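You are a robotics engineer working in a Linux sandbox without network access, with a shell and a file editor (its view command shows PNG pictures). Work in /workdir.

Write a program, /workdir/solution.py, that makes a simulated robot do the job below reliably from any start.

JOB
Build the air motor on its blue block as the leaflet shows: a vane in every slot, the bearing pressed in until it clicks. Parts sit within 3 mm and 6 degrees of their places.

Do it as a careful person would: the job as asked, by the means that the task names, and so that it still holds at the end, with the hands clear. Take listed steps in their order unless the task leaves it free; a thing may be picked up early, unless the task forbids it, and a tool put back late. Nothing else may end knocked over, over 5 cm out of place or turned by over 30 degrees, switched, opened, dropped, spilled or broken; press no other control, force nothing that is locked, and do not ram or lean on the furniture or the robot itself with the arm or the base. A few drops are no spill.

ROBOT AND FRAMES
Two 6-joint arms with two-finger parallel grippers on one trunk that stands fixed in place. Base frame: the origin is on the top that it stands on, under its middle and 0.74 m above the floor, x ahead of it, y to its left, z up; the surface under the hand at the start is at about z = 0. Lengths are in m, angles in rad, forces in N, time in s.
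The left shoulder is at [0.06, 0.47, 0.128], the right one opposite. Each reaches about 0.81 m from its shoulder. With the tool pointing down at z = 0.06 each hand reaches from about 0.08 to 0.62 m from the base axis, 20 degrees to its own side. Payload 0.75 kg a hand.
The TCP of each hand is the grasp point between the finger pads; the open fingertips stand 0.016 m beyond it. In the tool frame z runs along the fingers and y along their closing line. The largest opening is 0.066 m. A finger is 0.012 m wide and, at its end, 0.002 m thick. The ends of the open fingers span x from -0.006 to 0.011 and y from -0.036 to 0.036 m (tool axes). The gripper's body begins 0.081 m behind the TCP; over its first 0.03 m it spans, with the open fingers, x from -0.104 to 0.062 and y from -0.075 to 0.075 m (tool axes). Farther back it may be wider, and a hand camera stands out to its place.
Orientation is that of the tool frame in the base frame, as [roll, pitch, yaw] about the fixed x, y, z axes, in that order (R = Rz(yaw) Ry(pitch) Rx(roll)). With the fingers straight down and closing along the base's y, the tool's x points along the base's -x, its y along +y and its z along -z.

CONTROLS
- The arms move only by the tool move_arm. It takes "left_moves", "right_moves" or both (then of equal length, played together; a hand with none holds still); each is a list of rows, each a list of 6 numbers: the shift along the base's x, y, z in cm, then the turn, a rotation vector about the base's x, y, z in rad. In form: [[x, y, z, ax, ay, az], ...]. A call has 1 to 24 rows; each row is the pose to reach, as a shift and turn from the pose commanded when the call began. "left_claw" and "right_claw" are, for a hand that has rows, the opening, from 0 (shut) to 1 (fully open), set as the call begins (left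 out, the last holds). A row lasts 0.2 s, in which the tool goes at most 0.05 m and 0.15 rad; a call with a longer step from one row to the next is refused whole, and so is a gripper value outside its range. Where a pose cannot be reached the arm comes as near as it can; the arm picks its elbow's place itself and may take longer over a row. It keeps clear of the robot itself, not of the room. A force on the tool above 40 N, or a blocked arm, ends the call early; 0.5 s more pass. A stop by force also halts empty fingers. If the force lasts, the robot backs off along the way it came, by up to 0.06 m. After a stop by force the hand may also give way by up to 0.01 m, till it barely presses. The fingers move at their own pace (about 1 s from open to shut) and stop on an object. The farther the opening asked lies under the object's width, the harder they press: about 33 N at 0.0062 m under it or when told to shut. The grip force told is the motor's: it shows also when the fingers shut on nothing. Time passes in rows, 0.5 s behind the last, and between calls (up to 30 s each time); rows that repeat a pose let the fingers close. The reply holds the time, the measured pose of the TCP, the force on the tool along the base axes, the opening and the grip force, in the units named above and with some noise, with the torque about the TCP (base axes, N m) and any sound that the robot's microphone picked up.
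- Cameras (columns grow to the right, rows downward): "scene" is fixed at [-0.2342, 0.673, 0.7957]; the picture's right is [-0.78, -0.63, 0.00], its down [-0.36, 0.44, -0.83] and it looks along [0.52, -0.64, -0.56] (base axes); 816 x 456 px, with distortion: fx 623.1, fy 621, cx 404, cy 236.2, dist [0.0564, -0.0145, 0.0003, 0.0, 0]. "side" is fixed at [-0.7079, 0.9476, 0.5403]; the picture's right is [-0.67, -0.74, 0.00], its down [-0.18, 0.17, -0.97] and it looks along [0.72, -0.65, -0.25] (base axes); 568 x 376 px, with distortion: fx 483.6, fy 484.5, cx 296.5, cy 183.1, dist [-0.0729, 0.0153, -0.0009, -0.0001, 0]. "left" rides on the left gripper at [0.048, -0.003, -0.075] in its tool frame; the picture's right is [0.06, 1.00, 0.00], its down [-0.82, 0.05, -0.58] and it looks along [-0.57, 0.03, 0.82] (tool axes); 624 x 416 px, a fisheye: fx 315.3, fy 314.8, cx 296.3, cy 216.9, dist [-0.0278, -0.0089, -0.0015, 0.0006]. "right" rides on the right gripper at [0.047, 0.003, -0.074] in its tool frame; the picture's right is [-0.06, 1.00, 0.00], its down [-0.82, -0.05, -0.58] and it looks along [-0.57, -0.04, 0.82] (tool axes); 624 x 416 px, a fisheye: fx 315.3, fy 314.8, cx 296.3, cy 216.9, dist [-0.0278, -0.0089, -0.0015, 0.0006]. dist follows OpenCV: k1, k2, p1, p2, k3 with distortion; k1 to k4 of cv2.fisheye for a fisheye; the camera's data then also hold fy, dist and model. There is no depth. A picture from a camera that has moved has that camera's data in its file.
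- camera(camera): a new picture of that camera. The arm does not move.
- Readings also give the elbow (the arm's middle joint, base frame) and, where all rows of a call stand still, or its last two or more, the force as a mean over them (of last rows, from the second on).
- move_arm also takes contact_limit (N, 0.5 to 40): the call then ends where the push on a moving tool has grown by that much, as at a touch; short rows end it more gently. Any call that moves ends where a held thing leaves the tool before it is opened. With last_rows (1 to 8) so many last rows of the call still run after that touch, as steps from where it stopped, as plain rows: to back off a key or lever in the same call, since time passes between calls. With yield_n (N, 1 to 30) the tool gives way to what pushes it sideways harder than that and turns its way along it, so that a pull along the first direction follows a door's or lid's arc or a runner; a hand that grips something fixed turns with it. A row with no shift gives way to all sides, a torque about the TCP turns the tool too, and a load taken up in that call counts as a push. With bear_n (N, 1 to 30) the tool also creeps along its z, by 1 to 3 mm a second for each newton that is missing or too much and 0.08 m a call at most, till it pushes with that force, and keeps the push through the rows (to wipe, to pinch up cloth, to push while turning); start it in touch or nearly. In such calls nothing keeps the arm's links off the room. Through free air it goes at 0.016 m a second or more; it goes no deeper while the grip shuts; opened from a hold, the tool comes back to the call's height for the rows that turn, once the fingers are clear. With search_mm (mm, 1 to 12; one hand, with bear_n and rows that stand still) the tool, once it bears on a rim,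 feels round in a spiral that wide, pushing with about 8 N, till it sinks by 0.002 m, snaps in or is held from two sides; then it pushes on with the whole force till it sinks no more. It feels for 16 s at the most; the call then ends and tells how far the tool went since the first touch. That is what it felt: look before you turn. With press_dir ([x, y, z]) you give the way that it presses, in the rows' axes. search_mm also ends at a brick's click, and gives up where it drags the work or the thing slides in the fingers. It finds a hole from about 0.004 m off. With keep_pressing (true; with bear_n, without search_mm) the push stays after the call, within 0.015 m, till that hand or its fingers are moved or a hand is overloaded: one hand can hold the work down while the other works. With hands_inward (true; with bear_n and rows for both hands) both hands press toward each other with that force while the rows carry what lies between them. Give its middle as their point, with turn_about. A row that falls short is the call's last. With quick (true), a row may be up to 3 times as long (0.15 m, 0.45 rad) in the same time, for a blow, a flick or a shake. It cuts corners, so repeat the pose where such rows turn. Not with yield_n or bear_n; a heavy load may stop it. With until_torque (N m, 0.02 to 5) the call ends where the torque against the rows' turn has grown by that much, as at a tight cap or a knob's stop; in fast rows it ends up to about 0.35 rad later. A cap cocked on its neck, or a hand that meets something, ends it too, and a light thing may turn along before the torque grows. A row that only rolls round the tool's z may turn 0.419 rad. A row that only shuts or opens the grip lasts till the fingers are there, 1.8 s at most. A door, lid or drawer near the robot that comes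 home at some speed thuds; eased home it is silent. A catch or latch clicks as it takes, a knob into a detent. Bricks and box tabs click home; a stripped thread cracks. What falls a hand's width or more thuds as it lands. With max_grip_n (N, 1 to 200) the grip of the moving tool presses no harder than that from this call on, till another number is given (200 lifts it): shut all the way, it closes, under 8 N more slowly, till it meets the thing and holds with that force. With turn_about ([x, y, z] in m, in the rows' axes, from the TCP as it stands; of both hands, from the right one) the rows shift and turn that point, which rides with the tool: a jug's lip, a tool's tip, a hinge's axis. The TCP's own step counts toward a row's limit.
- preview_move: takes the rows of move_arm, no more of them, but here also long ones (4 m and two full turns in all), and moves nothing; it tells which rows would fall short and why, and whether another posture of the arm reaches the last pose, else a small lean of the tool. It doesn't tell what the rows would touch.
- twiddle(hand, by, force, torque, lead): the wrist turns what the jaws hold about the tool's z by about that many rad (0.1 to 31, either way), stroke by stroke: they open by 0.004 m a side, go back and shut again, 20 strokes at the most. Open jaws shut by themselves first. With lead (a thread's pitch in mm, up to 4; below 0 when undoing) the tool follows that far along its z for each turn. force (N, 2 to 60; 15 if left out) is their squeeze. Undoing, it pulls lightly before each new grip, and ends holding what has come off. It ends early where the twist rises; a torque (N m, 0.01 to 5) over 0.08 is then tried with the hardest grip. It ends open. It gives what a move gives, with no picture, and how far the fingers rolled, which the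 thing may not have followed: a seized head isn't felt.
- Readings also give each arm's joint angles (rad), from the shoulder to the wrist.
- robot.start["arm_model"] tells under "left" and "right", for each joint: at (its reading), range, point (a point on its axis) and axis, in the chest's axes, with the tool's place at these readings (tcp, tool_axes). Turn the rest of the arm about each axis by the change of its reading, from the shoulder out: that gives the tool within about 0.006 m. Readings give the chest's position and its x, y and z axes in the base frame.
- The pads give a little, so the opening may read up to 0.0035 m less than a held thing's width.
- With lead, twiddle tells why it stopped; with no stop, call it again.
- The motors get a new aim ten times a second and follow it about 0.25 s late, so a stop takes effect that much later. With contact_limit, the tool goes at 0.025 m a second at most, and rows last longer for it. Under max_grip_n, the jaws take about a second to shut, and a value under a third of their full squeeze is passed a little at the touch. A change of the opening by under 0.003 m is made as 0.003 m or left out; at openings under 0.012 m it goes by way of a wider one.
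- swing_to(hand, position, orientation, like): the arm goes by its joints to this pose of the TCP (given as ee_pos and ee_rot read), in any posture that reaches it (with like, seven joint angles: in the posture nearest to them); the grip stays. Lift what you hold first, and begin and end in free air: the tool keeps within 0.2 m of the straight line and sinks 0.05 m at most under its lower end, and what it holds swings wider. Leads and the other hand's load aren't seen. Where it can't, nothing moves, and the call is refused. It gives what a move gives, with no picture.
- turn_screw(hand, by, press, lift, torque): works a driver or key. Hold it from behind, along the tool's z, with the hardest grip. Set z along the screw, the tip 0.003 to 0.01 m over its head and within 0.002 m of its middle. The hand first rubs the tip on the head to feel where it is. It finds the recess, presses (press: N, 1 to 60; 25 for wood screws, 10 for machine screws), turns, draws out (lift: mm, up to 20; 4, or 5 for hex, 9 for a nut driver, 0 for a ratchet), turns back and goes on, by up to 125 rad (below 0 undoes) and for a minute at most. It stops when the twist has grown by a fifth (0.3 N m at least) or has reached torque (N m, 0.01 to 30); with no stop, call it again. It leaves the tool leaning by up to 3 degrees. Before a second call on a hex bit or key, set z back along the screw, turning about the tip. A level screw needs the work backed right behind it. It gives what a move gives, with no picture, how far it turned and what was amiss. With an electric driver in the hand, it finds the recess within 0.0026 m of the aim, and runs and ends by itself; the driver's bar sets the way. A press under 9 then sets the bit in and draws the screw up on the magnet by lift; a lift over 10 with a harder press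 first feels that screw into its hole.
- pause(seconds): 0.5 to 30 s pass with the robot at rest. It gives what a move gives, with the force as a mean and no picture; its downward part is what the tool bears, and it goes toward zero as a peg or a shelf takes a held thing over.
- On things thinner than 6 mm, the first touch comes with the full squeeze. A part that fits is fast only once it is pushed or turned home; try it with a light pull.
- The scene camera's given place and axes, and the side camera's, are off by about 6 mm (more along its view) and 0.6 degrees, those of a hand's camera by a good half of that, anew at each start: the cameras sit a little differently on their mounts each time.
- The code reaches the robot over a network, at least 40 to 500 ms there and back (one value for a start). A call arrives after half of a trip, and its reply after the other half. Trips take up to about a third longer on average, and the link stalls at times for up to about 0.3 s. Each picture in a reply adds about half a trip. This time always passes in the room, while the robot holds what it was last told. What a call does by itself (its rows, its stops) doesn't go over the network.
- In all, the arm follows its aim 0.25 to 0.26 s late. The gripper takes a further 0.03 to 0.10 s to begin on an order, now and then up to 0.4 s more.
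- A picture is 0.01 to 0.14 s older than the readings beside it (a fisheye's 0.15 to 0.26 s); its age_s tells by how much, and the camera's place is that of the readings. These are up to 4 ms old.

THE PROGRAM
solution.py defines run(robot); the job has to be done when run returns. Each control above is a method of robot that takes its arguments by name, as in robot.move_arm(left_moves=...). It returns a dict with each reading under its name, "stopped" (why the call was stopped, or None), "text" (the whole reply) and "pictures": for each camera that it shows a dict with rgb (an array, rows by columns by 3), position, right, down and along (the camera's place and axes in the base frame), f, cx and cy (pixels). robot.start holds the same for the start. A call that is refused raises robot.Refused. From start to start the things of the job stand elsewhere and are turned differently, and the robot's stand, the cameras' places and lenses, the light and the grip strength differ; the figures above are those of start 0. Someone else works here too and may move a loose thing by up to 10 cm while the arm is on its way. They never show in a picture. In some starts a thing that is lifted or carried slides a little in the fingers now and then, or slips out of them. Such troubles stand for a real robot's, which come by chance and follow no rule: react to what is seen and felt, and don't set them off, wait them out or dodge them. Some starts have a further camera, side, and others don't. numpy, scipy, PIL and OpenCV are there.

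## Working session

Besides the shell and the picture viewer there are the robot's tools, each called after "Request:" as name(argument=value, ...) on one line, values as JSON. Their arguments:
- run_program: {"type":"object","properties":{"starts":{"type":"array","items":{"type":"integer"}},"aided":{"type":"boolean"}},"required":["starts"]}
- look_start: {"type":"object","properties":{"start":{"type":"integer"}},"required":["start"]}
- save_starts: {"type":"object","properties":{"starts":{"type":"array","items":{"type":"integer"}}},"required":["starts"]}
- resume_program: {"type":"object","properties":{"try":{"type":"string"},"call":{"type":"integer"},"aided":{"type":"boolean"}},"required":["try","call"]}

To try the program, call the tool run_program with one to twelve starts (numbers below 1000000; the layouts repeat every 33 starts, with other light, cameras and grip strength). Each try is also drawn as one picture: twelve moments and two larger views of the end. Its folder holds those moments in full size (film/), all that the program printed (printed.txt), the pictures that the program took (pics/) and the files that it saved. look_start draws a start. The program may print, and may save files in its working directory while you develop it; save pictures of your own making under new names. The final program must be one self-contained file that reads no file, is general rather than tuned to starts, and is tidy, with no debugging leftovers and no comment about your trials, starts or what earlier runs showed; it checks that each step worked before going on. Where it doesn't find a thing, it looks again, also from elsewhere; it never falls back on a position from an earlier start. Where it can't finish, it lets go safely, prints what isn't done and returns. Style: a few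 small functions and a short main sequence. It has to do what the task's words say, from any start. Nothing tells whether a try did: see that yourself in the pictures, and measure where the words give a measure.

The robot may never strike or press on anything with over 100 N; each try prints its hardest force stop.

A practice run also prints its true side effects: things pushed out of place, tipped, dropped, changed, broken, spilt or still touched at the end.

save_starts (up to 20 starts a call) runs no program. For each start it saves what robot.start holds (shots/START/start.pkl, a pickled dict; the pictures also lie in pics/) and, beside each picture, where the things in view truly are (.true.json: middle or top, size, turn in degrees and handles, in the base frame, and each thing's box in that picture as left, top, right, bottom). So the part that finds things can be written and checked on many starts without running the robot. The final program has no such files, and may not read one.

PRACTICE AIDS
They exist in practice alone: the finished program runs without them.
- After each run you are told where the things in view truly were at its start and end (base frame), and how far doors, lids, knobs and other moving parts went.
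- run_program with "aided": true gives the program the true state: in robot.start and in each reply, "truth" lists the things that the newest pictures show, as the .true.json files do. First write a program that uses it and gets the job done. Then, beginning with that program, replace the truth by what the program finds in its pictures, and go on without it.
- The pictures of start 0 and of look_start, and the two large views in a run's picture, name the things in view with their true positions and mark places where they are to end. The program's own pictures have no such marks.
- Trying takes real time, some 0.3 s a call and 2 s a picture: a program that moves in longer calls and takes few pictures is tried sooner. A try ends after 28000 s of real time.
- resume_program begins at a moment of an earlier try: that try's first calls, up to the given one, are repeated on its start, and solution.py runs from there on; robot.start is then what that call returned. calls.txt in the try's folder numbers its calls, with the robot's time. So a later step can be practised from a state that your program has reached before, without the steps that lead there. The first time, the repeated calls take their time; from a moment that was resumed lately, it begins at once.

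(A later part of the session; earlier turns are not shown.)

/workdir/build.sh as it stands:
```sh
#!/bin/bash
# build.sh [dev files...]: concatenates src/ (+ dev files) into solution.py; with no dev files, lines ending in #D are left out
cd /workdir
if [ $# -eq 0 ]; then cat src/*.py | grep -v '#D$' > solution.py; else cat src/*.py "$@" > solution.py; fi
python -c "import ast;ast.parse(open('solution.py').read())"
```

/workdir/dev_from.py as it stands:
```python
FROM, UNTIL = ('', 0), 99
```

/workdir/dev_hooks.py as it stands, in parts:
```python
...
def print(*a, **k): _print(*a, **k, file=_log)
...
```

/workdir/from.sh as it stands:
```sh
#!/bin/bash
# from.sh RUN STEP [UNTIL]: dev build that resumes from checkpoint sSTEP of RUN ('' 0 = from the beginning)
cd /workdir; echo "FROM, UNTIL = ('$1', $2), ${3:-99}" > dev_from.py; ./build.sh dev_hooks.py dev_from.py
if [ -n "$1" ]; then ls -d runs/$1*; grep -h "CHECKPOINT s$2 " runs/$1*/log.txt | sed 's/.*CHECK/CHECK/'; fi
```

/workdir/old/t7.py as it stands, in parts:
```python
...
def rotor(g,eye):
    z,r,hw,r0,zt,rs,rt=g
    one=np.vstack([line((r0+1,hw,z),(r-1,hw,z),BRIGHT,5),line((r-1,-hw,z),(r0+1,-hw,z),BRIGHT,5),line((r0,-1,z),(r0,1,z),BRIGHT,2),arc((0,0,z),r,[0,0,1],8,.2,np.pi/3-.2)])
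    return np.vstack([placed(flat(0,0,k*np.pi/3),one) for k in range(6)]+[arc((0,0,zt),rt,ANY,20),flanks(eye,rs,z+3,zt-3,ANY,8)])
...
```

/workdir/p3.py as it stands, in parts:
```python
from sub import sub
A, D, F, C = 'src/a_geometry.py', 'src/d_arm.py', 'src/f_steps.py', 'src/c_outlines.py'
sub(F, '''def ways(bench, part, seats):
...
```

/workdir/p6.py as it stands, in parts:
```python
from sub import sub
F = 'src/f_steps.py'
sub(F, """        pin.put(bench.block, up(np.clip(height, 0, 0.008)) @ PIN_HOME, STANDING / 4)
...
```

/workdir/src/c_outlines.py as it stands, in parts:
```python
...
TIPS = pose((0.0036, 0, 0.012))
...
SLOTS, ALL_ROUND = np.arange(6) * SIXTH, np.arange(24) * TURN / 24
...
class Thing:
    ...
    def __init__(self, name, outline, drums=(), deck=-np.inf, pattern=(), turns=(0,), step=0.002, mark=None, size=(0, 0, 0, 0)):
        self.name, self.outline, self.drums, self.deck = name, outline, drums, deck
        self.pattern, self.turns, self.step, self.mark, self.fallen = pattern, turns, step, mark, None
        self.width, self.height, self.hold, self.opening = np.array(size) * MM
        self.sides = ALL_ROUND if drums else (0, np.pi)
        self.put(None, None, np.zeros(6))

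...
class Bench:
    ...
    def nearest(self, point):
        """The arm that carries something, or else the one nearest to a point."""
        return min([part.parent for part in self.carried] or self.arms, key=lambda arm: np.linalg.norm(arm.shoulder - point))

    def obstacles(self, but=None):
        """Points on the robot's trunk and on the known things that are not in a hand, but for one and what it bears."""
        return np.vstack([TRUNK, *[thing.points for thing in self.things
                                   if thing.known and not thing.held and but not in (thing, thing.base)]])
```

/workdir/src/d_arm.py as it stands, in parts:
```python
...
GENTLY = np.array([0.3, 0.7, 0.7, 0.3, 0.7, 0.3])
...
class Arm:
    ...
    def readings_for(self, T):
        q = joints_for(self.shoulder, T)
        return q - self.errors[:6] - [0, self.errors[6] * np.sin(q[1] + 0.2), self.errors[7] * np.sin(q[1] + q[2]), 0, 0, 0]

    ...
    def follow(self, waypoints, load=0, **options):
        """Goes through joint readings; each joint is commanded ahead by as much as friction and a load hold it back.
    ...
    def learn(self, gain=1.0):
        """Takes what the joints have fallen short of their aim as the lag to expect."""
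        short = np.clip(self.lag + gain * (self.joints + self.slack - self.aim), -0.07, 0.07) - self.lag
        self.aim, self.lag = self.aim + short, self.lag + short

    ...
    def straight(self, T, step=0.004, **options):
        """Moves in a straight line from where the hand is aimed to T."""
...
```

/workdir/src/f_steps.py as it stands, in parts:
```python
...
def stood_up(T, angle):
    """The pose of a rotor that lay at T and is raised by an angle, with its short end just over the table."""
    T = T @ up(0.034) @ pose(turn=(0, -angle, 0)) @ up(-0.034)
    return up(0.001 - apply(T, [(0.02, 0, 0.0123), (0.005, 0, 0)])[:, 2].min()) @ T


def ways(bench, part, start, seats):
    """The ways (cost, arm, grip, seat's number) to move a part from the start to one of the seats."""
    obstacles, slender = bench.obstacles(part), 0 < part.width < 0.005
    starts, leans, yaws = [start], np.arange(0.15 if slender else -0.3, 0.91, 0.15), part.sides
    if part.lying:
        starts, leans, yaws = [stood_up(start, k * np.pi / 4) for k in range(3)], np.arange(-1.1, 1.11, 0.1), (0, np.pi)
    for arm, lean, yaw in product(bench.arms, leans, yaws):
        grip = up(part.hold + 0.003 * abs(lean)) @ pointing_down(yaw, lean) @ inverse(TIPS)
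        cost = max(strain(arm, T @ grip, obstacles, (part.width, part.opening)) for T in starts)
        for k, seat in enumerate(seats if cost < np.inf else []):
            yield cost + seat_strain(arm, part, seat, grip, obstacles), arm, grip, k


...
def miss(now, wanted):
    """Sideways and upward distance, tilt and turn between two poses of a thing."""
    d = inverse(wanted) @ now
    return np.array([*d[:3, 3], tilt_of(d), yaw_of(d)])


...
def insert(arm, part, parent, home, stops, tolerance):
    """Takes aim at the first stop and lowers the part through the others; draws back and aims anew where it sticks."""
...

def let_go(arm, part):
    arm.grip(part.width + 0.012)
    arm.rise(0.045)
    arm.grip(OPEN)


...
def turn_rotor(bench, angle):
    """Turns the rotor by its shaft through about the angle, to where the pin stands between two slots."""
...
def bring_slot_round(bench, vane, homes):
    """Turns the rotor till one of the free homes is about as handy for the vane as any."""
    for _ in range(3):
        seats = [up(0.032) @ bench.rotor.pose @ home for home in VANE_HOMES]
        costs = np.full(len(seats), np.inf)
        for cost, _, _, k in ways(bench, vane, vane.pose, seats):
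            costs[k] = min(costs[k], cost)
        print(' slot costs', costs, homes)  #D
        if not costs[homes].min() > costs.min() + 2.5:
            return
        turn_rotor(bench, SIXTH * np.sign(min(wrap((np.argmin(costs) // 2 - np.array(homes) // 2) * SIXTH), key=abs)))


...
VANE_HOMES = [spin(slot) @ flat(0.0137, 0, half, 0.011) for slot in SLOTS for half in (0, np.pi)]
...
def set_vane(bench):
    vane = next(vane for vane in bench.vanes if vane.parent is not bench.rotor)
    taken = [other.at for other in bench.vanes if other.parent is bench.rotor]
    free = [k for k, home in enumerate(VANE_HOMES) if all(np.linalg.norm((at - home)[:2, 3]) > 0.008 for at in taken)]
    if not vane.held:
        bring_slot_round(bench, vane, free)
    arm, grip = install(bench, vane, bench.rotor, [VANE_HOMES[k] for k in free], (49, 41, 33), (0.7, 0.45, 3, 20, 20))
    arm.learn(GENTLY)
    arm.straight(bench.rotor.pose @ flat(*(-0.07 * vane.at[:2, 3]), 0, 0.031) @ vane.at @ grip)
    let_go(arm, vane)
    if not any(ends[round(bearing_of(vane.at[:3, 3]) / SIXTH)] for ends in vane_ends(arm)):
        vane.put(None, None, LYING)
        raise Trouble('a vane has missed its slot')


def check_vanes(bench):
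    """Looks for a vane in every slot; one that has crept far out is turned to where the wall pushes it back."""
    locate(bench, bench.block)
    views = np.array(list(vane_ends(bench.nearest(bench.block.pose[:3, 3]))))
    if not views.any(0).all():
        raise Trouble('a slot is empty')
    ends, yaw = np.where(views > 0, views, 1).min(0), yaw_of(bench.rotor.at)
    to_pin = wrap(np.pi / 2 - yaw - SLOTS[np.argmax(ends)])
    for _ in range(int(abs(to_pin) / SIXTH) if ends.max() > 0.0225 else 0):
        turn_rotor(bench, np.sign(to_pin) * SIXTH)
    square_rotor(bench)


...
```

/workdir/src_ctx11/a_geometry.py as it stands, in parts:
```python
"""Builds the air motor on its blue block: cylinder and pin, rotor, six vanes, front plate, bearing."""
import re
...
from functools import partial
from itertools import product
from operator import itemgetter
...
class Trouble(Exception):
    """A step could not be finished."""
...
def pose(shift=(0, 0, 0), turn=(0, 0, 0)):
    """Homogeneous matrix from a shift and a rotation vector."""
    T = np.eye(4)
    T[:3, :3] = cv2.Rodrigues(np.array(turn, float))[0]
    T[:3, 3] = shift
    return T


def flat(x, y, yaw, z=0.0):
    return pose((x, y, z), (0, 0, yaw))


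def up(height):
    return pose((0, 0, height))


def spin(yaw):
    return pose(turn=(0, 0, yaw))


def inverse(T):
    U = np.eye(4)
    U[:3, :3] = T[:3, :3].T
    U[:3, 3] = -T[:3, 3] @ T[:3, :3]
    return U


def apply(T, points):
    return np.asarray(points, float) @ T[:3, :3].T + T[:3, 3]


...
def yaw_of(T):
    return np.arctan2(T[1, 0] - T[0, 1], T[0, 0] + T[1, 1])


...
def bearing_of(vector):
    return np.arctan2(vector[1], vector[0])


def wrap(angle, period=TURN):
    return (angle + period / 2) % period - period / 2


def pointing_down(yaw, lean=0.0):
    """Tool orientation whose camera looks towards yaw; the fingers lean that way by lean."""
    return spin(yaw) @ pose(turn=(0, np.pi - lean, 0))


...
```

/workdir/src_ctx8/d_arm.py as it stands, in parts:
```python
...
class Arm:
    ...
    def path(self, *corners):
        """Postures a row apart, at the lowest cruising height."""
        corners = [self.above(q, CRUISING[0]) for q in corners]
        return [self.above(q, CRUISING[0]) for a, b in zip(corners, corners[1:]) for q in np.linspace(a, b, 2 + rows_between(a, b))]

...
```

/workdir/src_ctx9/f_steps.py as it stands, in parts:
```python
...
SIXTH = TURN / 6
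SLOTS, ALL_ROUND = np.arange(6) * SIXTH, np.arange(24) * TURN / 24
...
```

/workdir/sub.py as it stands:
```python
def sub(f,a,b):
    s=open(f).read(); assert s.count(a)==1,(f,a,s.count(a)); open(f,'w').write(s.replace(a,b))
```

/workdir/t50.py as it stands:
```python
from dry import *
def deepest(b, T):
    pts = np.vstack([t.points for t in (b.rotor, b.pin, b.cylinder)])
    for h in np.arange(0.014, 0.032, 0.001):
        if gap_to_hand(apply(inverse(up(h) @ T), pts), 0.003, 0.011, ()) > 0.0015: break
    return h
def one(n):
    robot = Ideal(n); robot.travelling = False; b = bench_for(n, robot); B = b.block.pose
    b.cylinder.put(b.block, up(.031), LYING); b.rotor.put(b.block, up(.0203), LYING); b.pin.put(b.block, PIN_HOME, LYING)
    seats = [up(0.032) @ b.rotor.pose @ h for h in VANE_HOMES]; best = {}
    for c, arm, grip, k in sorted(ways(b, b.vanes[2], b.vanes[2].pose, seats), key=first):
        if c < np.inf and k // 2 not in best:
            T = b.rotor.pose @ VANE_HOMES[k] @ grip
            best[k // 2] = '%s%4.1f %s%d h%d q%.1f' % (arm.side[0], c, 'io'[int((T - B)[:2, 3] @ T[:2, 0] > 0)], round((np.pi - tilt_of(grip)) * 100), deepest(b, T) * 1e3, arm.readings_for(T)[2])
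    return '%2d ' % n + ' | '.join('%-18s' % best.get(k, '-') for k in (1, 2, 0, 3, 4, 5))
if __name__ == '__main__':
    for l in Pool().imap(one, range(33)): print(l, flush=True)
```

```bash
cd /workdir && python - <<'EOF'
import sys; sys.path.insert(0,'.')
from sub import sub
sub('src/c_outlines.py', "self.sides = ALL_ROUND if drums else (0, np.pi)", "self.sides = [spin(yaw) for yaw in ALL_ROUND] if drums else [flat(x, 0, yaw) for x in (0.003, -0.003) for yaw in (0, np.pi)]")
sub('src/f_steps.py', "starts, leans, yaws = [start], np.arange", "starts, leans, sides = [start], np.arange")
sub('src/f_steps.py', "starts, leans, yaws = [stood_up(start, k * np.pi / 4) for k in range(3)], np.arange(-1.1, 1.11, 0.1), (0, np.pi)", "starts, leans, sides = [stood_up(start, k * np.pi / 4) for k in range(3)], np.arange(-1.1, 1.11, 0.1), sides[::12]")
sub('src/f_steps.py', '''    for arm, lean, yaw in product(bench.arms, leans, yaws):
        grip = up(part.hold + 0.003 * abs(lean)) @ pointing_down(yaw, lean) @ inverse(TIPS)''', '''    for arm, lean, side in product(bench.arms, leans, sides):
        grip = up(part.hold + 0.003 * abs(lean)) @ side @ pointing_down(0, lean) @ inverse(TIPS)''')
sub('t50.py', "up(0.032)", "up(0.026)")
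sub('t50.py', "0.003, 0.011, ()", "0.003, 0.015, ()")
EOF
OMP_NUM_THREADS=1 python t50.py
```

```text
 0 r 1.8 o15 h21 q1.9 | r 1.9 o15 h21 q1.8 | r 1.9 o15 h18 q1.9 | r 2.3 o15 h18 q1.6 | r 3.6 i15 h24 q1.8 | r 2.2 o15 h17 q1.7
 1 r 2.8 o15 h21 q1.2 | r 3.8 i15 h24 q1.4 | r 2.0 o15 h18 q1.5 | r 3.5 o15 h18 q1.1 | r 2.1 o15 h17 q1.4 | r 1.9 o15 h17 q1.5
 2 r 3.6 i15 h24 q1.6 | r 2.2 o15 h21 q1.5 | r 2.3 o15 h18 q1.4 | r 1.9 o15 h18 q1.7 | r 1.8 o15 h17 q1.8 | r 1.9 o15 h17 q1.6
 3 r 2.8 o15 h21 q1.2 | r 2.1 o15 h21 q1.5 | r 3.9 i15 h25 q1.4 | r 2.0 o15 h18 q1.5 | r 2.2 o15 h17 q1.4 | r 3.6 o15 h17 q1.1
 4 r 2.1 o15 h21 q2.1 | r 2.0 o15 h21 q2.2 | r 2.5 o15 h18 q1.9 | r 2.0 o15 h18 q2.2 | r 2.2 o15 h17 q2.0 | r 3.2 o15 h17 q1.9
 5 r 2.2 o30 h21 q1.3 | r 2.0 o30 h21 q1.5 | r 5.1 i15 h25 q1.1 | r 2.6 o30 h15 q1.2 | r 4.8 i15 h24 q1.1 | r 4.6 i15 h24 q1.1
 6 r 1.9 o15 h21 q2.0 | r 1.8 o15 h21 q2.1 | r 2.1 o15 h18 q1.9 | r 2.0 o15 h18 q1.9 | r 2.5 o15 h17 q1.7 | r 2.7 o15 h17 q1.7
 7 r 2.3 o15 h21 q1.5 | r 2.0 o15 h21 q1.8 | r 3.8 i15 h25 q1.7 | r 2.0 o15 h18 q1.8 | r 2.1 o15 h17 q1.7 | r 2.5 o15 h17 q1.5
 8 r 1.9 o15 h21 q1.7 | r 1.9 o15 h21 q1.7 | r 2.1 o15 h18 q1.6 | r 2.2 o15 h18 q1.5 | r 3.1 o15 h17 q1.3 | r 2.6 o15 h17 q1.4
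 9 r 2.1 o15 h21 q1.5 | r 1.8 o15 h21 q1.7 | r 3.1 o15 h18 q1.3 | r 1.8 o15 h18 q1.7 | r 2.0 o15 h17 q1.5 | r 2.6 o15 h17 q1.3
10 r 3.7 i15 h24 q1.6 | r 2.3 o15 h21 q1.4 | r 2.5 o15 h18 q1.4 | r 2.0 o15 h18 q1.7 | r 1.9 o15 h17 q1.7 | r 2.1 o15 h17 q1.6
11 r 2.2 o15 h21 q1.5 | r 2.0 o15 h21 q1.7 | r 2.9 o15 h18 q1.3 | r 2.0 o15 h18 q1.6 | r 2.3 o15 h17 q1.4 | r 3.6 o15 h17 q1.2
12 r 2.2 o15 h21 q2.2 | r 2.0 o15 h21 q2.4 | r 2.6 o15 h18 q2.1 | r 2.0 o15 h18 q2.3 | r 2.2 o15 h17 q2.2 | r 2.8 o15 h17 q2.1
13 r 3.7 i15 h24 q1.3 | r 2.8 o15 h21 q1.2 | r 3.8 o15 h18 q1.0 | r 1.9 o15 h18 q1.4 | r 1.8 o15 h17 q1.5 | r 2.1 o30 h15 q1.4
14 r 2.0 o15 h21 q1.9 | r 2.1 o15 h21 q1.8 | r 2.1 o15 h18 q1.8 | r 2.4 o15 h18 q1.6 | r 3.7 i15 h24 q1.8 | r 2.4 o15 h17 q1.6
15 r 2.6 o45 h20 q1.3 | r 3.0 o45 h20 q1.2 | -                  | -                  | -                  | -                 
16 -                  | -                  | r 2.4 o45 h15 q1.3 | -                  | -                  | r 2.9 o45 h15 q1.2
17 r 2.2 o30 h21 q1.3 | r 6.4 i15 h24 q0.9 | r 2.1 o30 h15 q1.4 | r 5.5 i15 h25 q1.0 | r 5.6 i15 h24 q1.0 | r 4.0 o30 h15 q1.0
18 r 3.7 i15 h24 q1.4 | r 2.9 o15 h21 q1.2 | r 2.6 o15 h18 q1.2 | r 2.1 o15 h18 q1.5 | r 1.9 o15 h17 q1.6 | r 2.0 o15 h17 q1.5
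19 r 4.2 o75 h19 q1.1 | -                  | l 5.3 o60 h15 q1.8 | -                  | l 5.4 o60 h15 q1.4 | l 5.4 o60 h15 q1.9
20 r 2.2 o15 h21 q1.8 | r 2.0 o15 h21 q2.0 | r 3.8 i15 h25 q1.9 | r 2.0 o15 h18 q2.0 | r 2.1 o15 h17 q1.9 | r 2.5 o15 h17 q1.7
21 r 2.1 o15 h21 q1.5 | r 2.7 o15 h21 q1.3 | r 2.0 o15 h18 q1.7 | r 3.8 i15 h25 q1.5 | r 2.4 o15 h17 q1.4 | r 2.0 o15 h17 q1.6
22 r 2.1 o15 h21 q1.8 | r 2.4 o15 h21 q1.7 | r 1.9 o15 h18 q2.0 | r 3.8 i15 h25 q1.8 | r 2.2 o15 h17 q1.7 | r 2.0 o15 h17 q1.9
23 r 3.0 o45 h20 q1.2 | -                  | r 2.1 o30 h15 q1.3 | -                  | -                  | r 3.4 o45 h15 q1.1
24 r 2.1 o15 h21 q1.5 | r 2.9 o15 h21 q1.3 | r 1.9 o15 h18 q1.7 | r 3.0 o15 h18 q1.3 | r 2.1 o15 h17 q1.5 | r 1.9 o15 h17 q1.7
25 r 2.1 o30 h21 q1.4 | r 4.8 o15 h21 q0.9 | r 2.1 o30 h15 q1.4 | r 5.3 i15 h25 q1.0 | r 5.3 i15 h24 q1.0 | r 4.6 o15 h17 q0.9
26 r 3.9 i15 h24 q1.3 | r 3.9 o15 h21 q1.1 | r 3.0 o15 h18 q1.2 | r 2.3 o15 h18 q1.3 | r 2.0 o15 h17 q1.5 | r 2.1 o15 h17 q1.4
27 r 4.6 o45 h20 q1.0 | -                  | r 2.6 o45 h15 q1.3 | -                  | -                  | r 6.4 o60 h15 q0.9
28 r 2.4 o15 h21 q1.4 | r 2.0 o15 h21 q1.6 | r 3.8 i15 h25 q1.5 | r 2.0 o15 h18 q1.6 | r 2.1 o15 h17 q1.5 | r 2.9 o15 h17 q1.2
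29 r 2.0 o30 h21 q1.5 | r 2.0 o30 h21 q1.5 | r 3.1 o15 h18 q1.1 | r 2.9 o15 h18 q1.2 | r 4.2 i15 h24 q1.2 | r 4.1 i15 h24 q1.2
30 r 2.8 o45 h20 q1.3 | r 6.5 i15 h24 q0.9 | r 2.1 o30 h15 q1.4 | r 5.9 i15 h25 q1.0 | r 6.4 i15 h24 q0.9 | r 2.9 o45 h15 q1.2
31 r 2.0 o15 h21 q2.0 | r 2.0 o15 h21 q2.1 | r 2.3 o15 h18 q1.9 | r 2.1 o15 h18 q2.0 | r 2.4 o15 h17 q1.8 | r 3.7 i15 h24 q2.0
32 r 2.7 o15 h21 q1.6 | r 2.1 o15 h21 q1.8 | r 2.7 o15 h18 q1.6 | r 2.0 o15 h18 q1.9 | r 1.9 o15 h17 q1.9 | r 2.1 o15 h17 q1.8
```

```bash
cd /workdir && python - <<'EOF'
import sys; sys.path.insert(0,'.')
from sub import sub
f='src/f_steps.py'
sub(f, '''    """Turns the rotor till one of the free homes is about as handy for the vane as any."""
    for _ in range(3):
        seats = [up(0.032) @ bench.rotor.pose @ home for home in VANE_HOMES]''', '''    """Turns the rotor till a free home is about as handy as any, the way round that leaves the first vanes near the pin."""
    way = -np.sign(apply(inverse(bench.block.pose), bench.nearest(bench.holder.pose[:3, 3]).shoulder)[0])
    for _ in range(5):
        seats = [up(0.026) @ bench.rotor.pose @ home for home in VANE_HOMES]''')
sub(f, '''        turn_rotor(bench, SIXTH * np.sign(min(wrap((np.argmin(costs) // 2 - np.array(homes) // 2) * SIXTH), key=abs)))
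''', '''        turn_rotor(bench, way * SIXTH)


def farthest_end(ends, bearings, steps):
    """How far the vanes will reach after some sixths of a turn: they creep outwards, but not past the bore's wall."""
    for k in range(1, abs(steps) + 1):
        ends = np.minimum(ends + 0.0009, 0.0235 - 0.003 * np.sin(bearings + np.sign(steps) * k * SIXTH))
    return ends.max()
''')
sub(f, '''(49, 41, 33), (0.7, 0.45, 3, 20, 20))
    arm.learn(GENTLY)
    arm.straight(bench.rotor.pose @ flat(*(-0.07 * vane.at[:2, 3]), 0, 0.031) @ vane.at @ grip)
''', '''(49, 41, 33, 26), (0.7, 0.45, 3, 20, 20))
    sink(arm, vane, grip, 0.026)
''')
sub(f, '''def let_go(arm, part):''', '''def sink(arm, part, grip, height):
    """Takes a part on down from a height as far as the fingers have room, so that it falls the least."""
    way = [arm.readings_for(up(level) @ part.pose @ grip) for level in np.arange(height, 0, -0.0012)]
    room = partial(arm.clearance, obstacles=arm.bench.obstacles(part), openings=(part.width, part.width + 0.012))
    arm.learn(GENTLY)
    arm.follow(list(takewhile(lambda q: room(q) > 0.0015, way)))
    print(' sunk', miss(arm.pose @ inverse(grip), part.pose) * 1e3, round(yaw_of(part.at) - bearing_of(part.at[:3, 3]), 1), round(np.degrees(wrap(bearing_of((part.parent.at @ part.at)[:3, 3]) - np.pi / 2))), round(bearing_of(part.at[:3, 3]) / SIXTH), arm.reply[arm.side + '_ft_force'])  #D


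def let_go(arm, part):''')
sub(f, '''    ends, yaw = np.where(views > 0, views, 1).min(0), yaw_of(bench.rotor.at)
    to_pin = wrap(np.pi / 2 - yaw - SLOTS[np.argmax(ends)])
    for _ in range(int(abs(to_pin) / SIXTH) if ends.max() > 0.0225 else 0):
        turn_rotor(bench, np.sign(to_pin) * SIXTH)
''', '''    reach = partial(farthest_end, np.where(views > 0, views, 1).min(0), yaw_of(bench.rotor.at) + SLOTS)
    steps = min((0, 1, -1, 2, -2, 3, -3), key=lambda steps: max(reach(steps) + 0.0003 * abs(steps), 0.0221))
    for _ in range(abs(steps)):
        turn_rotor(bench, np.sign(steps) * SIXTH)
''')
sub('src/a_geometry.py', "from itertools import product", "from itertools import product, takewhile")
sub('src/a_geometry.py', "cylinder and pin,", "pin and cylinder,")
sub(f, '''    if not vane.held:
        bring_slot_round''', '''    if not vane.known:
        raise Trouble('a vane has missed its slot')
    if not vane.held:
        bring_slot_round''')
EOF
OMP_NUM_THREADS=1 python dry.py 0 15 16 19 25 27
```

```text
0 rows 2701 cpu 44 part 7 set_vane/r/z16 | p:r3 c:r3 p:r0 r:r0 v:r2 v:r2 v:r2 v:r2 v:r2 v:r2 f:r1 f:r0 b:r0 r:r0
15 rows 3521 cpu 44 part 8 set_vane/r/z16 | p:l5 c:l3 p:r5 r:l5 v:r5 v:r5 r:l5 v:r5 r:l5 v:r5 r:l5 v:r5 r:l5 v:r5 f:r5 b:r5 r:l5
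16 rows 3540 cpu 65 pole 15 set_plate/r/z1 part 8 set_vane/r/z16 | p:l2 c:l3 p:l0 r:l2 v:r5 v:r5 r:l0 v:r5 r:l0 v:r5 r:l0 v:r5 r:l0 v:r5 f:r2 f:l0 b:l2 r:l0
19 rows 3671 cpu 51 part 8 set_vane/r/z16 | p:l2 c:r0 c:l2 p:l3 r:l2 v:l3 v:l3 v:r8 r:l2 v:r8 r:l2 v:r8 r:l2 v:r8 f:l1 b:r8 r:l2
25 rows 3542 cpu 56 part 8 set_vane/r/z16 | p:l2 c:r3 p:r3 r:l2 v:r3 v:r3 v:r2 r:l3 v:r3 r:l3 v:r3 r:l3 v:r3 f:r1 f:r3 b:r3 r:l2
27 rows 3653 cpu 49 pole 18 set_bearing/l/z4 part 8 set_vane/r/z16 | p:l2 c:l1 p:l3 r:l2 v:r5 v:r6 r:l2 v:r5 r:l2 v:r5 r:l2 v:r5 r:l2 v:r5 f:r2 f:l0 b:l2 r:l2
```

```bash
cd /workdir && ./from.sh '' 0
```

```text
(no output)
```

Request:
run_program(starts=[102,104,107,110,111,112,117,121,123,127,128,129], aided=true)

```text
start 102: the program ran to its end; ended at 1250 s after 608 calls; force stops 0; side effects: none; picture: runs/061_start102/film.png
truly, at the start (base frame, m): motor bench block middle [0.208, 0.001, 0.017], turned 85.0 degrees; motor cylinder middle [0.088, 0.166, 0.023], turned 28.0 degrees; dowel pin middle [0.21, 0.255, 0.039], turned -103.0 degrees; motor rotor middle [0.326, 0.108, 0.042], turned -131.0 degrees; rotor vane middle [0.052, -0.161, 0.028], turned 31.0 degrees; rotor vane middle [0.071, -0.192, 0.028], turned 31.0 degrees; rotor vane middle [0.089, -0.222, 0.028], turned 31.0 degrees; rotor vane middle [0.108, -0.253, 0.028], turned 31.0 degrees; rotor vane middle [0.126, -0.284, 0.028], turned 31.0 degrees; rotor vane middle [0.145, -0.315, 0.028], turned 31.0 degrees; front end plate middle [0.248, -0.207, 0.006], turned 157.0 degrees; ball bearing middle [0.282, -0.099, 0.004], turned 35.0 degrees; air motor leaflet middle [0.491, -0.061, 0.133], turned -88.0 degrees; rotor holder middle [0.219, 0.293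, 0.01], turned -103.0 degrees; vane holder middle [0.098, -0.238, 0.009], turned -59.0 degrees
truly, at the end (base frame, m): motor bench block middle [0.208, 0.001, 0.017], turned 85.0 degrees; motor cylinder middle [0.208, 0.0, 0.053], turned 84.0 degrees; dowel pin middle [0.183, 0.003, 0.048], turned -64.0 degrees; motor rotor middle [0.208, 0.001, 0.061], turned -152.0 degrees; rotor vane middle [0.207, -0.016, 0.052], turned 86.0 degrees; rotor vane middle [0.194, -0.006, 0.052], turned 27.0 degrees; rotor vane middle [0.22, -0.007, 0.052], turned 148.0 degrees; rotor vane middle [0.196, 0.008, 0.052], turned -32.0 degrees; rotor vane middle [0.224, 0.01, 0.052], turned -153.0 degrees; rotor vane middle [0.208, 0.015, 0.052], turned 88.0 degrees; front end plate middle [0.208, 0.001, 0.081], turned 86.0 degrees; ball bearing middle [0.208, 0.001, 0.085], turned 31.0 degrees; rotor holder middle [0.219, 0.291, 0.01], turned -103.0 degrees

start 104: the program ran to its end; ended at 1235 s after 634 calls; force stops 0; side effects: none; picture: runs/061_start104/film.png
truly, at the start (base frame, m): motor bench block middle [0.303, 0.003, 0.017], turned 131.0 degrees; motor cylinder middle [0.11, -0.109, 0.023], turned 115.0 degrees; dowel pin middle [0.262, 0.154, 0.039], turned -120.0 degrees; motor rotor middle [0.156, -0.025, 0.042], turned -142.0 degrees; rotor vane middle [0.205, -0.273, 0.028], turned 28.0 degrees; rotor vane middle [0.222, -0.305, 0.028], turned 28.0 degrees; rotor vane middle [0.239, -0.337, 0.028], turned 28.0 degrees; rotor vane middle [0.255, -0.369, 0.028], turned 28.0 degrees; rotor vane middle [0.272, -0.401, 0.028], turned 28.0 degrees; rotor vane middle [0.289, -0.433, 0.028], turned 28.0 degrees; front end plate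 middle [0.205, -0.139, 0.006], turned -142.0 degrees; ball bearing middle [0.302, -0.19, 0.004], turned 67.0 degrees; vane holder middle [0.247, -0.353, 0.009], turned -62.0 degrees; air motor leaflet middle [0.521, -0.123, 0.133], turned -92.0 degrees; rotor holder middle [0.281, 0.187, 0.01], turned -120.0 degrees; fuse stand middle [0.225, 0.79, 0.007], turned 0.0 degrees
truly, at the end (base frame, m): motor bench block middle [0.303, 0.003, 0.017], turned 131.0 degrees; motor cylinder middle [0.304, 0.003, 0.053], turned 130.0 degrees; dowel pin middle [0.285, -0.013, 0.048], turned -78.0 degrees; motor rotor middle [0.303, 0.003, 0.061], turned 12.0 degrees; rotor vane middle [0.309, 0.02, 0.052], turned -112.0 degrees; rotor vane middle [0.321, 0.007, 0.052], turned -172.0 degrees; rotor vane middle [0.293, 0.014, 0.052], turned -50.0 degrees; rotor vane middle [0.298, -0.011, 0.052], turned -111.0 degrees; rotor vane middle [0.315, -0.01, 0.052], turned 129.0 degrees; rotor vane middle [0.289, 0.0, 0.052], turned 11.0 degrees; front end plate middle [0.303, 0.003, 0.081], turned 132.0 degrees; ball bearing middle [0.303, 0.003, 0.085], turned 20.0 degrees; vane holder middle [0.251, -0.355, 0.009], turned -63.0 degrees

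start 107: the program ran to its end; ended at 1364 s after 669 calls; force stops 0; side effects: none; picture: runs/061_start107/film.png
truly, at the start (base frame, m): motor bench block middle [0.298, -0.091, 0.017], turned 156.0 degrees; motor cylinder middle [0.116, -0.002, 0.023], turned 46.0 degrees; dowel pin middle [0.308, 0.137, 0.039], turned -78.0 degrees; motor rotor middle [0.354, 0.043, 0.042], turned 88.0 degrees; rotor vane middle [0.289, -0.224, 0.028], turned -8.0 degrees; rotor vane middle [0.285, -0.26, 0.028], turned -8.0 degrees; rotor vane middle [0.28, -0.296, 0.028], turned -8.0 degrees; rotor vane middle [0.275, -0.331, 0.028], turned -8.0 degrees; rotor vane middle [0.27, -0.367, 0.028], turned -8.0 degrees; rotor vane middle [0.265, -0.402, 0.028], turned -8.0 degrees; front end plate middle [0.182, -0.315, 0.006], turned -176.0 degrees; ball bearing middle [0.368, -0.267, 0.004], turned -42.0 degrees; vane holder middle [0.277, -0.313, 0.009], turned -98.0 degrees; rotor holder middle [0.3, 0.174, 0.01], turned -78.0 degrees; fuse stand middle [0.225, 0.74, 0.007], turned 0.0 degrees; air motor leaflet middle [0.543, -0.029, 0.133], turned -90.0 degrees
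truly, at the end (base frame, m): motor bench block middle [0.298, -0.091, 0.017], turned 156.0 degrees; motor cylinder middle [0.297, -0.091, 0.053], turned 156.0 degrees; dowel pin middle [0.288, -0.113, 0.049], turned -58.0 degrees; motor rotor middle [0.298, -0.091, 0.061], turned 97.0 degrees; rotor vane middle [0.309, -0.083, 0.052], turned -144.0 degrees; rotor vane middle [0.296, -0.077, 0.052], turned -85.0 degrees; rotor vane middle [0.311, -0.096, 0.052], turned 157.0 degrees; rotor vane middle [0.284, -0.085, 0.052], turned -24.0 degrees; rotor vane middle [0.299, -0.105, 0.052], turned 96.0 degrees; rotor vane middle [0.285, -0.1, 0.052], turned 35.0 degrees; front end plate middle [0.298, -0.09, 0.081], turned 156.0 degrees; ball bearing middle [0.298, -0.09, 0.085], turned -65.0 degrees; fuse stand middle [0.225, 0.74, 0.007], turned 0.0 degrees; vane holder middle [0.277, -0.315, 0.009], turned -98.0 degrees

start 110: the program ran to its end; ended at 1236 s after 572 calls; force stops 0; side effects: none; picture: runs/061_start110/film.png
truly, at the start (base frame, m): motor bench block middle [0.355, -0.111, 0.017], turned 89.0 degrees; motor cylinder middle [0.323, -0.24, 0.023], turned 157.0 degrees; dowel pin middle [0.284, 0.188, 0.039], turned -118.0 degrees; motor rotor middle [0.348, 0.034, 0.042], turned 120.0 degrees; rotor vane middle [0.167, -0.263, 0.028], turned 17.0 degrees; rotor vane middle [0.177, -0.298, 0.028], turned 17.0 degrees; rotor vane middle [0.188, -0.332, 0.028], turned 17.0 degrees; rotor vane middle [0.198, -0.367, 0.028], turned 17.0 degrees; rotor vane middle [0.209, -0.401, 0.028], turned 17.0 degrees; rotor vane middle [0.219, -0.436, 0.028], turned 17.0 degrees; front end plate middle [0.323, -0.35, 0.006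], turned -35.0 degrees; ball bearing middle [0.249, -0.154, 0.004], turned -82.0 degrees; vane holder middle [0.193, -0.35, 0.009], turned -73.0 degrees; rotor holder middle [0.301, 0.222, 0.01], turned -118.0 degrees; fuse stand middle [0.275, 0.79, 0.007], turned 0.0 degrees; air motor leaflet middle [0.55, -0.084, 0.133], turned -85.0 degrees
truly, at the end (base frame, m): motor bench block middle [0.355, -0.111, 0.017], turned 89.0 degrees; motor cylinder middle [0.355, -0.11, 0.053], turned 89.0 degrees; dowel pin middle [0.33, -0.11, 0.048], turned -58.0 degrees; motor rotor middle [0.355, -0.11, 0.061], turned 88.0 degrees; rotor vane middle [0.342, -0.117, 0.052], turned 29.0 degrees; rotor vane middle [0.354, -0.126, 0.052], turned 88.0 degrees; rotor vane middle [0.342, -0.102, 0.052], turned -32.0 degrees; rotor vane middle [0.367, -0.119, 0.052], turned 148.0 degrees; rotor vane middle [0.355, -0.097, 0.052], turned -92.0 degrees; rotor vane middle [0.367, -0.104, 0.052], turned 28.0 degrees; front end plate middle [0.355, -0.11, 0.081], turned 89.0 degrees; ball bearing middle [0.355, -0.11, 0.085], turned -111.0 degrees; vane holder middle [0.197, -0.349, 0.009], turned -72.0 degrees; fuse stand middle [0.275, 0.79, 0.007], turned 0.0 degrees

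start 111: the program ran to its end; ended at 655 s after 281 calls; force stops 7, the hardest at 40 N; side effects: motor rotor is still touched; picture: runs/061_start111/film.png
truly, at the start (base frame, m): motor bench block middle [0.198, -0.223, 0.017], turned 94.0 degrees; motor cylinder middle [0.223, -0.102, 0.023], turned 129.0 degrees; dowel pin middle [0.366, -0.014, 0.039], turned -69.0 degrees; motor rotor middle [0.365, 0.16, 0.042], turned -170.0 degrees; rotor vane middle [0.272, -0.355, 0.028], turned -15.0 degrees; rotor vane middle [0.263, -0.39, 0.028], turned -15.0 degrees; rotor vane middle [0.253, -0.424, 0.028], turned -15.0 degrees; rotor vane middle [0.244, -0.459, 0.028], turned -15.0 degrees; rotor vane middle [0.235, -0.494, 0.028], turned -15.0 degrees; rotor vane middle [0.226, -0.529, 0.028], turned -15.0 degrees; front end plate middle [0.402, -0.209, 0.006], turned 63.0 degrees; ball bearing middle [0.375, -0.406, 0.004], turned -71.0 degrees; vane holder middle [0.249, -0.442, 0.009], turned -105.0 degrees; air motor leaflet middle [0.606, -0.308, 0.133], turned -93.0 degrees; fuse stand middle [0.275, 0.69, 0.007], turned 0.0 degrees
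truly, at the end (base frame, m): motor bench block middle [0.198, -0.223, 0.017], turned 94.0 degrees; motor cylinder middle [0.198, -0.224, 0.053], turned 94.0 degrees; dowel pin middle [0.173, -0.225, 0.048], turned -118.0 degrees; motor rotor middle [0.402, 0.112, 0.135], turned -175.0 degrees; rotor vane middle [0.272, -0.355, 0.028], turned -15.0 degrees; rotor vane middle [0.263, -0.39, 0.028], turned -15.0 degrees; rotor vane middle [0.253, -0.424, 0.028], turned -15.0 degrees; rotor vane middle [0.244, -0.459, 0.028], turned -15.0 degrees; rotor vane middle [0.235, -0.494, 0.028], turned -15.0 degrees; rotor vane middle [0.226, -0.529, 0.028], turned -15.0 degrees; front end plate middle [0.402, -0.209, 0.006], turned 63.0 degrees; ball bearing middle [0.375, -0.406, 0.004], turned -71.0 degrees; rotor holder middle [0.353, 0.023, 0.01], turned -69.0 degrees; fuse stand middle [0.275, 0.69, 0.007], turned 0.0 degrees

start 112: the program ran to its end; ended at 1175 s after 607 calls; force stops 1, the hardest at 40 N; side effects: none; picture: runs/061_start112/film.png
truly, at the start (base frame, m): motor bench block middle [0.378, -0.084, 0.017], turned 3.0 degrees; motor cylinder middle [0.258, -0.146, 0.023], turned -32.0 degrees; dowel pin middle [0.396, 0.044, 0.039], turned -102.0 degrees; motor rotor middle [0.175, -0.257, 0.042], turned 66.0 degrees; rotor vane middle [0.373, -0.209, 0.028], turned -3.0 degrees; rotor vane middle [0.371, -0.245, 0.028], turned -3.0 degrees; rotor vane middle [0.369, -0.281, 0.028], turned -3.0 degrees; rotor vane middle [0.367, -0.317, 0.028], turned -3.0 degrees; rotor vane middle [0.365, -0.353, 0.028], turned -3.0 degrees; rotor vane middle [0.364, -0.389, 0.028], turned -3.0 degrees; front end plate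 middle [0.282, -0.465, 0.006], turned 66.0 degrees; ball bearing middle [0.306, -0.22, 0.004], turned 175.0 degrees; fuse stand middle [0.275, 0.69, 0.007], turned 0.0 degrees; vane holder middle [0.368, -0.299, 0.009], turned -93.0 degrees; air motor leaflet middle [0.581, -0.277, 0.133], turned -96.0 degrees; rotor holder middle [0.404, 0.081, 0.01], turned -102.0 degrees
truly, at the end (base frame, m): motor bench block middle [0.378, -0.084, 0.017], turned 3.0 degrees; motor cylinder middle [0.377, -0.084, 0.053], turned 1.0 degrees; dowel pin middle [0.377, -0.059, 0.048], turned -120.0 degrees; motor rotor middle [0.378, -0.084, 0.061], turned -57.0 degrees; rotor vane middle [0.371, -0.098, 0.052], turned 65.0 degrees; rotor vane middle [0.387, -0.098, 0.052], turned -56.0 degrees; rotor vane middle [0.393, -0.083, 0.052], turned -176.0 degrees; rotor vane middle [0.362, -0.084, 0.052], turned 5.0 degrees; rotor vane middle [0.385, -0.07, 0.052], turned -115.0 degrees; rotor vane middle [0.369, -0.071, 0.052], turned -55.0 degrees; front end plate middle [0.378, -0.084, 0.081], turned 1.0 degrees; ball bearing middle [0.378, -0.084, 0.085], turned -125.0 degrees; fuse stand middle [0.275, 0.69, 0.007], turned 0.0 degrees; vane holder middle [0.369, -0.302, 0.009], turned -93.0 degrees

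start 117: the program ran to its end; ended at 1802 s after 881 calls; force stops 0; side effects: none; picture: runs/061_start117/film.png
truly, at the start (base frame, m): motor bench block middle [0.313, -0.059, 0.017], turned -8.0 degrees; motor cylinder middle [0.172, 0.171, 0.023], turned -113.0 degrees; dowel pin middle [0.396, 0.166, 0.039], turned -53.0 degrees; motor rotor middle [0.211, 0.049, 0.042], turned 12.0 degrees; rotor vane middle [0.266, -0.254, 0.028], turned 5.0 degrees; rotor vane middle [0.269, -0.29, 0.028], turned 5.0 degrees; rotor vane middle [0.273, -0.326, 0.028], turned 5.0 degrees; rotor vane middle [0.276, -0.362, 0.028], turned 5.0 degrees; rotor vane middle [0.279, -0.398, 0.028], turned 5.0 degrees; rotor vane middle [0.282, -0.434, 0.028], turned 5.0 degrees; front end plate middle [0.367, -0.252, 0.006], turned 36.0 degrees; ball bearing middle [0.108, -0.151, 0.004], turned 115.0 degrees; vane holder middle [0.274, -0.344, 0.009], turned -85.0 degrees; rotor holder middle [0.373, 0.196, 0.01], turned -53.0 degrees; fuse stand middle [0.275, 0.79, 0.007], turned 0.0 degrees
truly, at the end (base frame, m): motor bench block middle [0.313, -0.059, 0.017], turned -8.0 degrees; motor cylinder middle [0.313, -0.059, 0.053], turned -7.0 degrees; dowel pin middle [0.316, -0.034, 0.048], turned -96.0 degrees; motor rotor middle [0.313, -0.059, 0.061], turned -128.0 degrees; rotor vane middle [0.329, -0.062, 0.052], turned 176.0 degrees; rotor vane middle [0.32, -0.076, 0.052], turned -63.0 degrees; front end plate middle [0.274, -0.092, 0.059], turned -25.0 degrees; ball bearing middle [0.108, -0.151, 0.004], turned 115.0 degrees; vane holder middle [0.273, -0.351, 0.009], turned -84.0 degrees; fuse stand middle [0.275, 0.79, 0.007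], turned 0.0 degrees

start 121: the program ran to its end; ended at 1356 s after 669 calls; force stops 0; side effects: none; picture: runs/061_start121/film.png
truly, at the start (base frame, m): motor bench block middle [0.174, -0.092, 0.017], turned -96.0 degrees; motor cylinder middle [0.096, -0.272, 0.023], turned 80.0 degrees; dowel pin middle [0.315, -0.019, 0.039], turned -105.0 degrees; motor rotor middle [0.405, 0.15, 0.042], turned 134.0 degrees; rotor vane middle [0.265, -0.203, 0.028], turned -21.0 degrees; rotor vane middle [0.252, -0.236, 0.028], turned -21.0 degrees; rotor vane middle [0.239, -0.27, 0.028], turned -21.0 degrees; rotor vane middle [0.226, -0.303, 0.028], turned -21.0 degrees; rotor vane middle [0.213, -0.337, 0.028], turned -21.0 degrees; rotor vane middle [0.2, -0.37, 0.028], turned -21.0 degrees; front end plate middle [0.386, -0.423, 0.006], turned 167.0 degrees; ball bearing middle [0.286, -0.563, 0.004], turned -123.0 degrees; vane holder middle [0.232, -0.286, 0.009], turned -111.0 degrees; air motor leaflet middle [0.535, -0.149, 0.133], turned -93.0 degrees; fuse stand middle [0.225, 0.74, 0.007], turned 0.0 degrees
truly, at the end (base frame, m): motor bench block middle [0.174, -0.092, 0.017], turned -96.0 degrees; motor cylinder middle [0.174, -0.092, 0.053], turned -96.0 degrees; dowel pin middle [0.198, -0.094, 0.048], turned -8.0 degrees; motor rotor middle [0.174, -0.091, 0.061], turned 83.0 degrees; rotor vane middle [0.175, -0.078, 0.052], turned 83.0 degrees; rotor vane middle [0.187, -0.086, 0.052], turned -157.0 degrees; rotor vane middle [0.162, -0.083, 0.052], turned -37.0 degrees; rotor vane middle [0.185, -0.1, 0.052], turned 143.0 degrees; rotor vane middle [0.16, -0.097, 0.052], turned -155.0 degrees; rotor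 vane middle [0.172, -0.107, 0.052], turned -98.0 degrees; front end plate middle [0.174, -0.091, 0.081], turned -96.0 degrees; ball bearing middle [0.174, -0.091, 0.085], turned -45.0 degrees; fuse stand middle [0.225, 0.74, 0.007], turned 0.0 degrees; vane holder middle [0.233, -0.285, 0.009], turned -112.0 degrees

start 123: the program ran to its end; ended at 1342 s after 645 calls; force stops 0; side effects: none; picture: runs/061_start123/film.png
truly, at the start (base frame, m): motor bench block middle [0.324, -0.096, 0.017], turned -97.0 degrees; motor cylinder middle [0.236, 0.072, 0.023], turned -72.0 degrees; dowel pin middle [0.193, 0.202, 0.039], turned -63.0 degrees; motor rotor middle [0.137, 0.014, 0.042], turned -129.0 degrees; rotor vane middle [0.177, -0.093, 0.028], turned 1.0 degrees; rotor vane middle [0.178, -0.129, 0.028], turned 1.0 degrees; rotor vane middle [0.178, -0.165, 0.028], turned 1.0 degrees; rotor vane middle [0.179, -0.201, 0.028], turned 1.0 degrees; rotor vane middle [0.179, -0.237, 0.028], turned 1.0 degrees; rotor vane middle [0.18, -0.273, 0.028], turned 1.0 degrees; front end plate middle [0.351, -0.402, 0.006], turned 77.0 degrees; ball bearing middle [0.05, -0.115, 0.004], turned -97.0 degrees; air motor leaflet middle [0.524, -0.054, 0.133], turned -89.0 degrees; vane holder middle [0.178, -0.183, 0.009], turned -89.0 degrees; rotor holder middle [0.176, 0.236, 0.01], turned -63.0 degrees
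truly, at the end (base frame, m): motor bench block middle [0.324, -0.096, 0.017], turned -97.0 degrees; motor cylinder middle [0.324, -0.095, 0.053], turned -99.0 degrees; dowel pin middle [0.348, -0.099, 0.048], turned -12.0 degrees; motor rotor middle [0.324, -0.096, 0.061], turned -156.0 degrees; rotor vane middle [0.322, -0.11, 0.052], turned 84.0 degrees; rotor vane middle [0.31, -0.102, 0.052], turned 25.0 degrees; rotor vane middle [0.311, -0.086, 0.052], turned -35.0 degrees; rotor vane middle [0.335, -0.104, 0.052], turned 145.0 degrees; rotor vane middle [0.325, -0.08, 0.052], turned -96.0 degrees; rotor vane middle [0.336, -0.09, 0.052], turned -155.0 degrees; front end plate middle [0.324, -0.095, 0.081], turned -98.0 degrees; ball bearing middle [0.324, -0.095, 0.085], turned -131.0 degrees; fuse stand middle [0.225, 0.84, 0.007], turned 0.0 degrees

start 127: the program ran to its end; ended at 1310 s after 596 calls; force stops 0; side effects: none; picture: runs/061_start127/film.png
truly, at the start (base frame, m): motor bench block middle [0.182, -0.015, 0.017], turned 90.0 degrees; motor cylinder middle [0.046, 0.155, 0.023], turned 156.0 degrees; dowel pin middle [0.303, 0.236, 0.039], turned -70.0 degrees; motor rotor middle [0.345, 0.151, 0.042], turned 10.0 degrees; rotor vane middle [0.254, -0.139, 0.028], turned -25.0 degrees; rotor vane middle [0.239, -0.172, 0.028], turned -25.0 degrees; rotor vane middle [0.224, -0.205, 0.028], turned -25.0 degrees; rotor vane middle [0.209, -0.237, 0.028], turned -25.0 degrees; rotor vane middle [0.194, -0.27, 0.028], turned -25.0 degrees; rotor vane middle [0.178, -0.303, 0.028], turned -25.0 degrees; front end plate middle [0.341, 0.018, 0.006], turned 56.0 degrees; ball bearing middle [0.349, -0.318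, 0.004], turned 36.0 degrees; vane holder middle [0.216, -0.221, 0.009], turned -115.0 degrees; rotor holder middle [0.29, 0.272, 0.01], turned -70.0 degrees; air motor leaflet middle [0.575, -0.124, 0.133], turned -95.0 degrees
truly, at the end (base frame, m): motor bench block middle [0.182, -0.015, 0.017], turned 90.0 degrees; motor cylinder middle [0.182, -0.015, 0.053], turned 90.0 degrees; dowel pin middle [0.158, -0.015, 0.048], turned -30.0 degrees; motor rotor middle [0.182, -0.015, 0.061], turned -29.0 degrees; rotor vane middle [0.182, 0.002, 0.052], turned -89.0 degrees; rotor vane middle [0.194, -0.008, 0.052], turned -148.0 degrees; rotor vane middle [0.17, -0.008, 0.052], turned -30.0 degrees; rotor vane middle [0.195, -0.022, 0.052], turned 151.0 degrees; rotor vane middle [0.17, -0.022, 0.052], turned 29.0 degrees; rotor vane middle [0.182, -0.03, 0.052], turned -89.0 degrees; front end plate middle [0.182, -0.014, 0.081], turned 90.0 degrees; ball bearing middle [0.182, -0.014, 0.085], turned 66.0 degrees; rotor holder middle [0.29, 0.27, 0.01], turned -70.0 degrees

start 128: the program ran to its end; ended at 1078 s after 412 calls; force stops 0; side effects: none; picture: runs/061_start128/film.png
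truly, at the start (base frame, m): motor bench block middle [0.177, 0.034, 0.017], turned 163.0 degrees; motor cylinder middle [0.394, 0.058, 0.023], turned -16.0 degrees; dowel pin middle [0.119, 0.25, 0.039], turned -84.0 degrees; motor rotor middle [0.108, 0.177, 0.042], turned 30.0 degrees; rotor vane middle [0.083, -0.087, 0.028], turned 30.0 degrees; rotor vane middle [0.101, -0.118, 0.028], turned 30.0 degrees; rotor vane middle [0.119, -0.149, 0.028], turned 30.0 degrees; rotor vane middle [0.137, -0.18, 0.028], turned 30.0 degrees; rotor vane middle [0.155, -0.211, 0.028], turned 30.0 degrees; rotor vane middle [0.174, -0.243, 0.028], turned 30.0 degrees; front end plate middle [0.296, -0.153, 0.006], turned 13.0 degrees; ball bearing middle [0.31, -0.345, 0.004], turned 137.0 degrees; air motor leaflet middle [0.57, 0.093, 0.133], turned -90.0 degrees; vane holder middle [0.128, -0.165, 0.009], turned -60.0 degrees; rotor holder middle [0.115, 0.288, 0.01], turned -84.0 degrees
truly, at the end (base frame, m): motor bench block middle [0.177, 0.034, 0.017], turned 163.0 degrees; motor cylinder middle [0.3, 0.091, 0.029], turned 115.0 degrees; dowel pin middle [0.17, 0.011, 0.048], turned 46.0 degrees; motor rotor middle [0.108, 0.177, 0.042], turned 30.0 degrees; rotor vane middle [0.083, -0.087, 0.028], turned 30.0 degrees; rotor vane middle [0.101, -0.118, 0.028], turned 30.0 degrees; rotor vane middle [0.119, -0.149, 0.028], turned 30.0 degrees; rotor vane middle [0.137, -0.18, 0.028], turned 30.0 degrees; rotor vane middle [0.155, -0.211, 0.028], turned 30.0 degrees; rotor vane middle [0.174, -0.243, 0.028], turned 30.0 degrees; front end plate middle [0.296, -0.153, 0.006], turned 13.0 degrees; ball bearing middle [0.31, -0.345, 0.004], turned 137.0 degrees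; rotor holder middle [0.115, 0.288, 0.01], turned -84.0 degrees

start 129: the program ran to its end; ended at 1267 s after 643 calls; force stops 0; side effects: none; picture: runs/061_start129/film.png
truly, at the start (base frame, m): motor bench block middle [0.18, 0.068, 0.017], turned -103.0 degrees; motor cylinder middle [0.321, -0.006, 0.023], turned -8.0 degrees; dowel pin middle [0.206, 0.246, 0.039], turned -82.0 degrees; motor rotor middle [0.382, 0.1, 0.042], turned -61.0 degrees; rotor vane middle [0.218, -0.163, 0.028], turned -34.0 degrees; rotor vane middle [0.198, -0.193, 0.028], turned -34.0 degrees; rotor vane middle [0.178, -0.223, 0.028], turned -34.0 degrees; rotor vane middle [0.158, -0.253, 0.028], turned -34.0 degrees; rotor vane middle [0.138, -0.283, 0.028], turned -34.0 degrees; rotor vane middle [0.118, -0.313, 0.028], turned -34.0 degrees; front end plate middle [0.341, -0.267, 0.006], turned -62.0 degrees; ball bearing middle [0.394, 0.026, 0.004], turned -35.0 degrees; air motor leaflet middle [0.592, 0.051, 0.133], turned -89.0 degrees; vane holder middle [0.168, -0.238, 0.009], turned -124.0 degrees; rotor holder middle [0.201, 0.283, 0.01], turned -82.0 degrees
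truly, at the end (base frame, m): motor bench block middle [0.18, 0.068, 0.017], turned -103.0 degrees; motor cylinder middle [0.18, 0.068, 0.053], turned -101.0 degrees; dowel pin middle [0.204, 0.063, 0.048], turned 167.0 degrees; motor rotor middle [0.179, 0.068, 0.061], turned -160.0 degrees; rotor vane middle [0.193, 0.073, 0.052], turned -159.0 degrees; rotor vane middle [0.19, 0.059, 0.052], turned -39.0 degrees; rotor vane middle [0.177, 0.052, 0.052], turned -98.0 degrees; rotor vane middle [0.164, 0.062, 0.052], turned -157.0 degrees; rotor vane middle [0.182, 0.084, 0.052], turned -98.0 degrees; front end plate middle [0.179, 0.068, 0.081], turned -101.0 degrees; ball bearing middle [0.179, 0.068, 0.085], turned -76.0 degrees; rotor holder middle [0.201, 0.283, 0.01], turned -82.0 degrees
```

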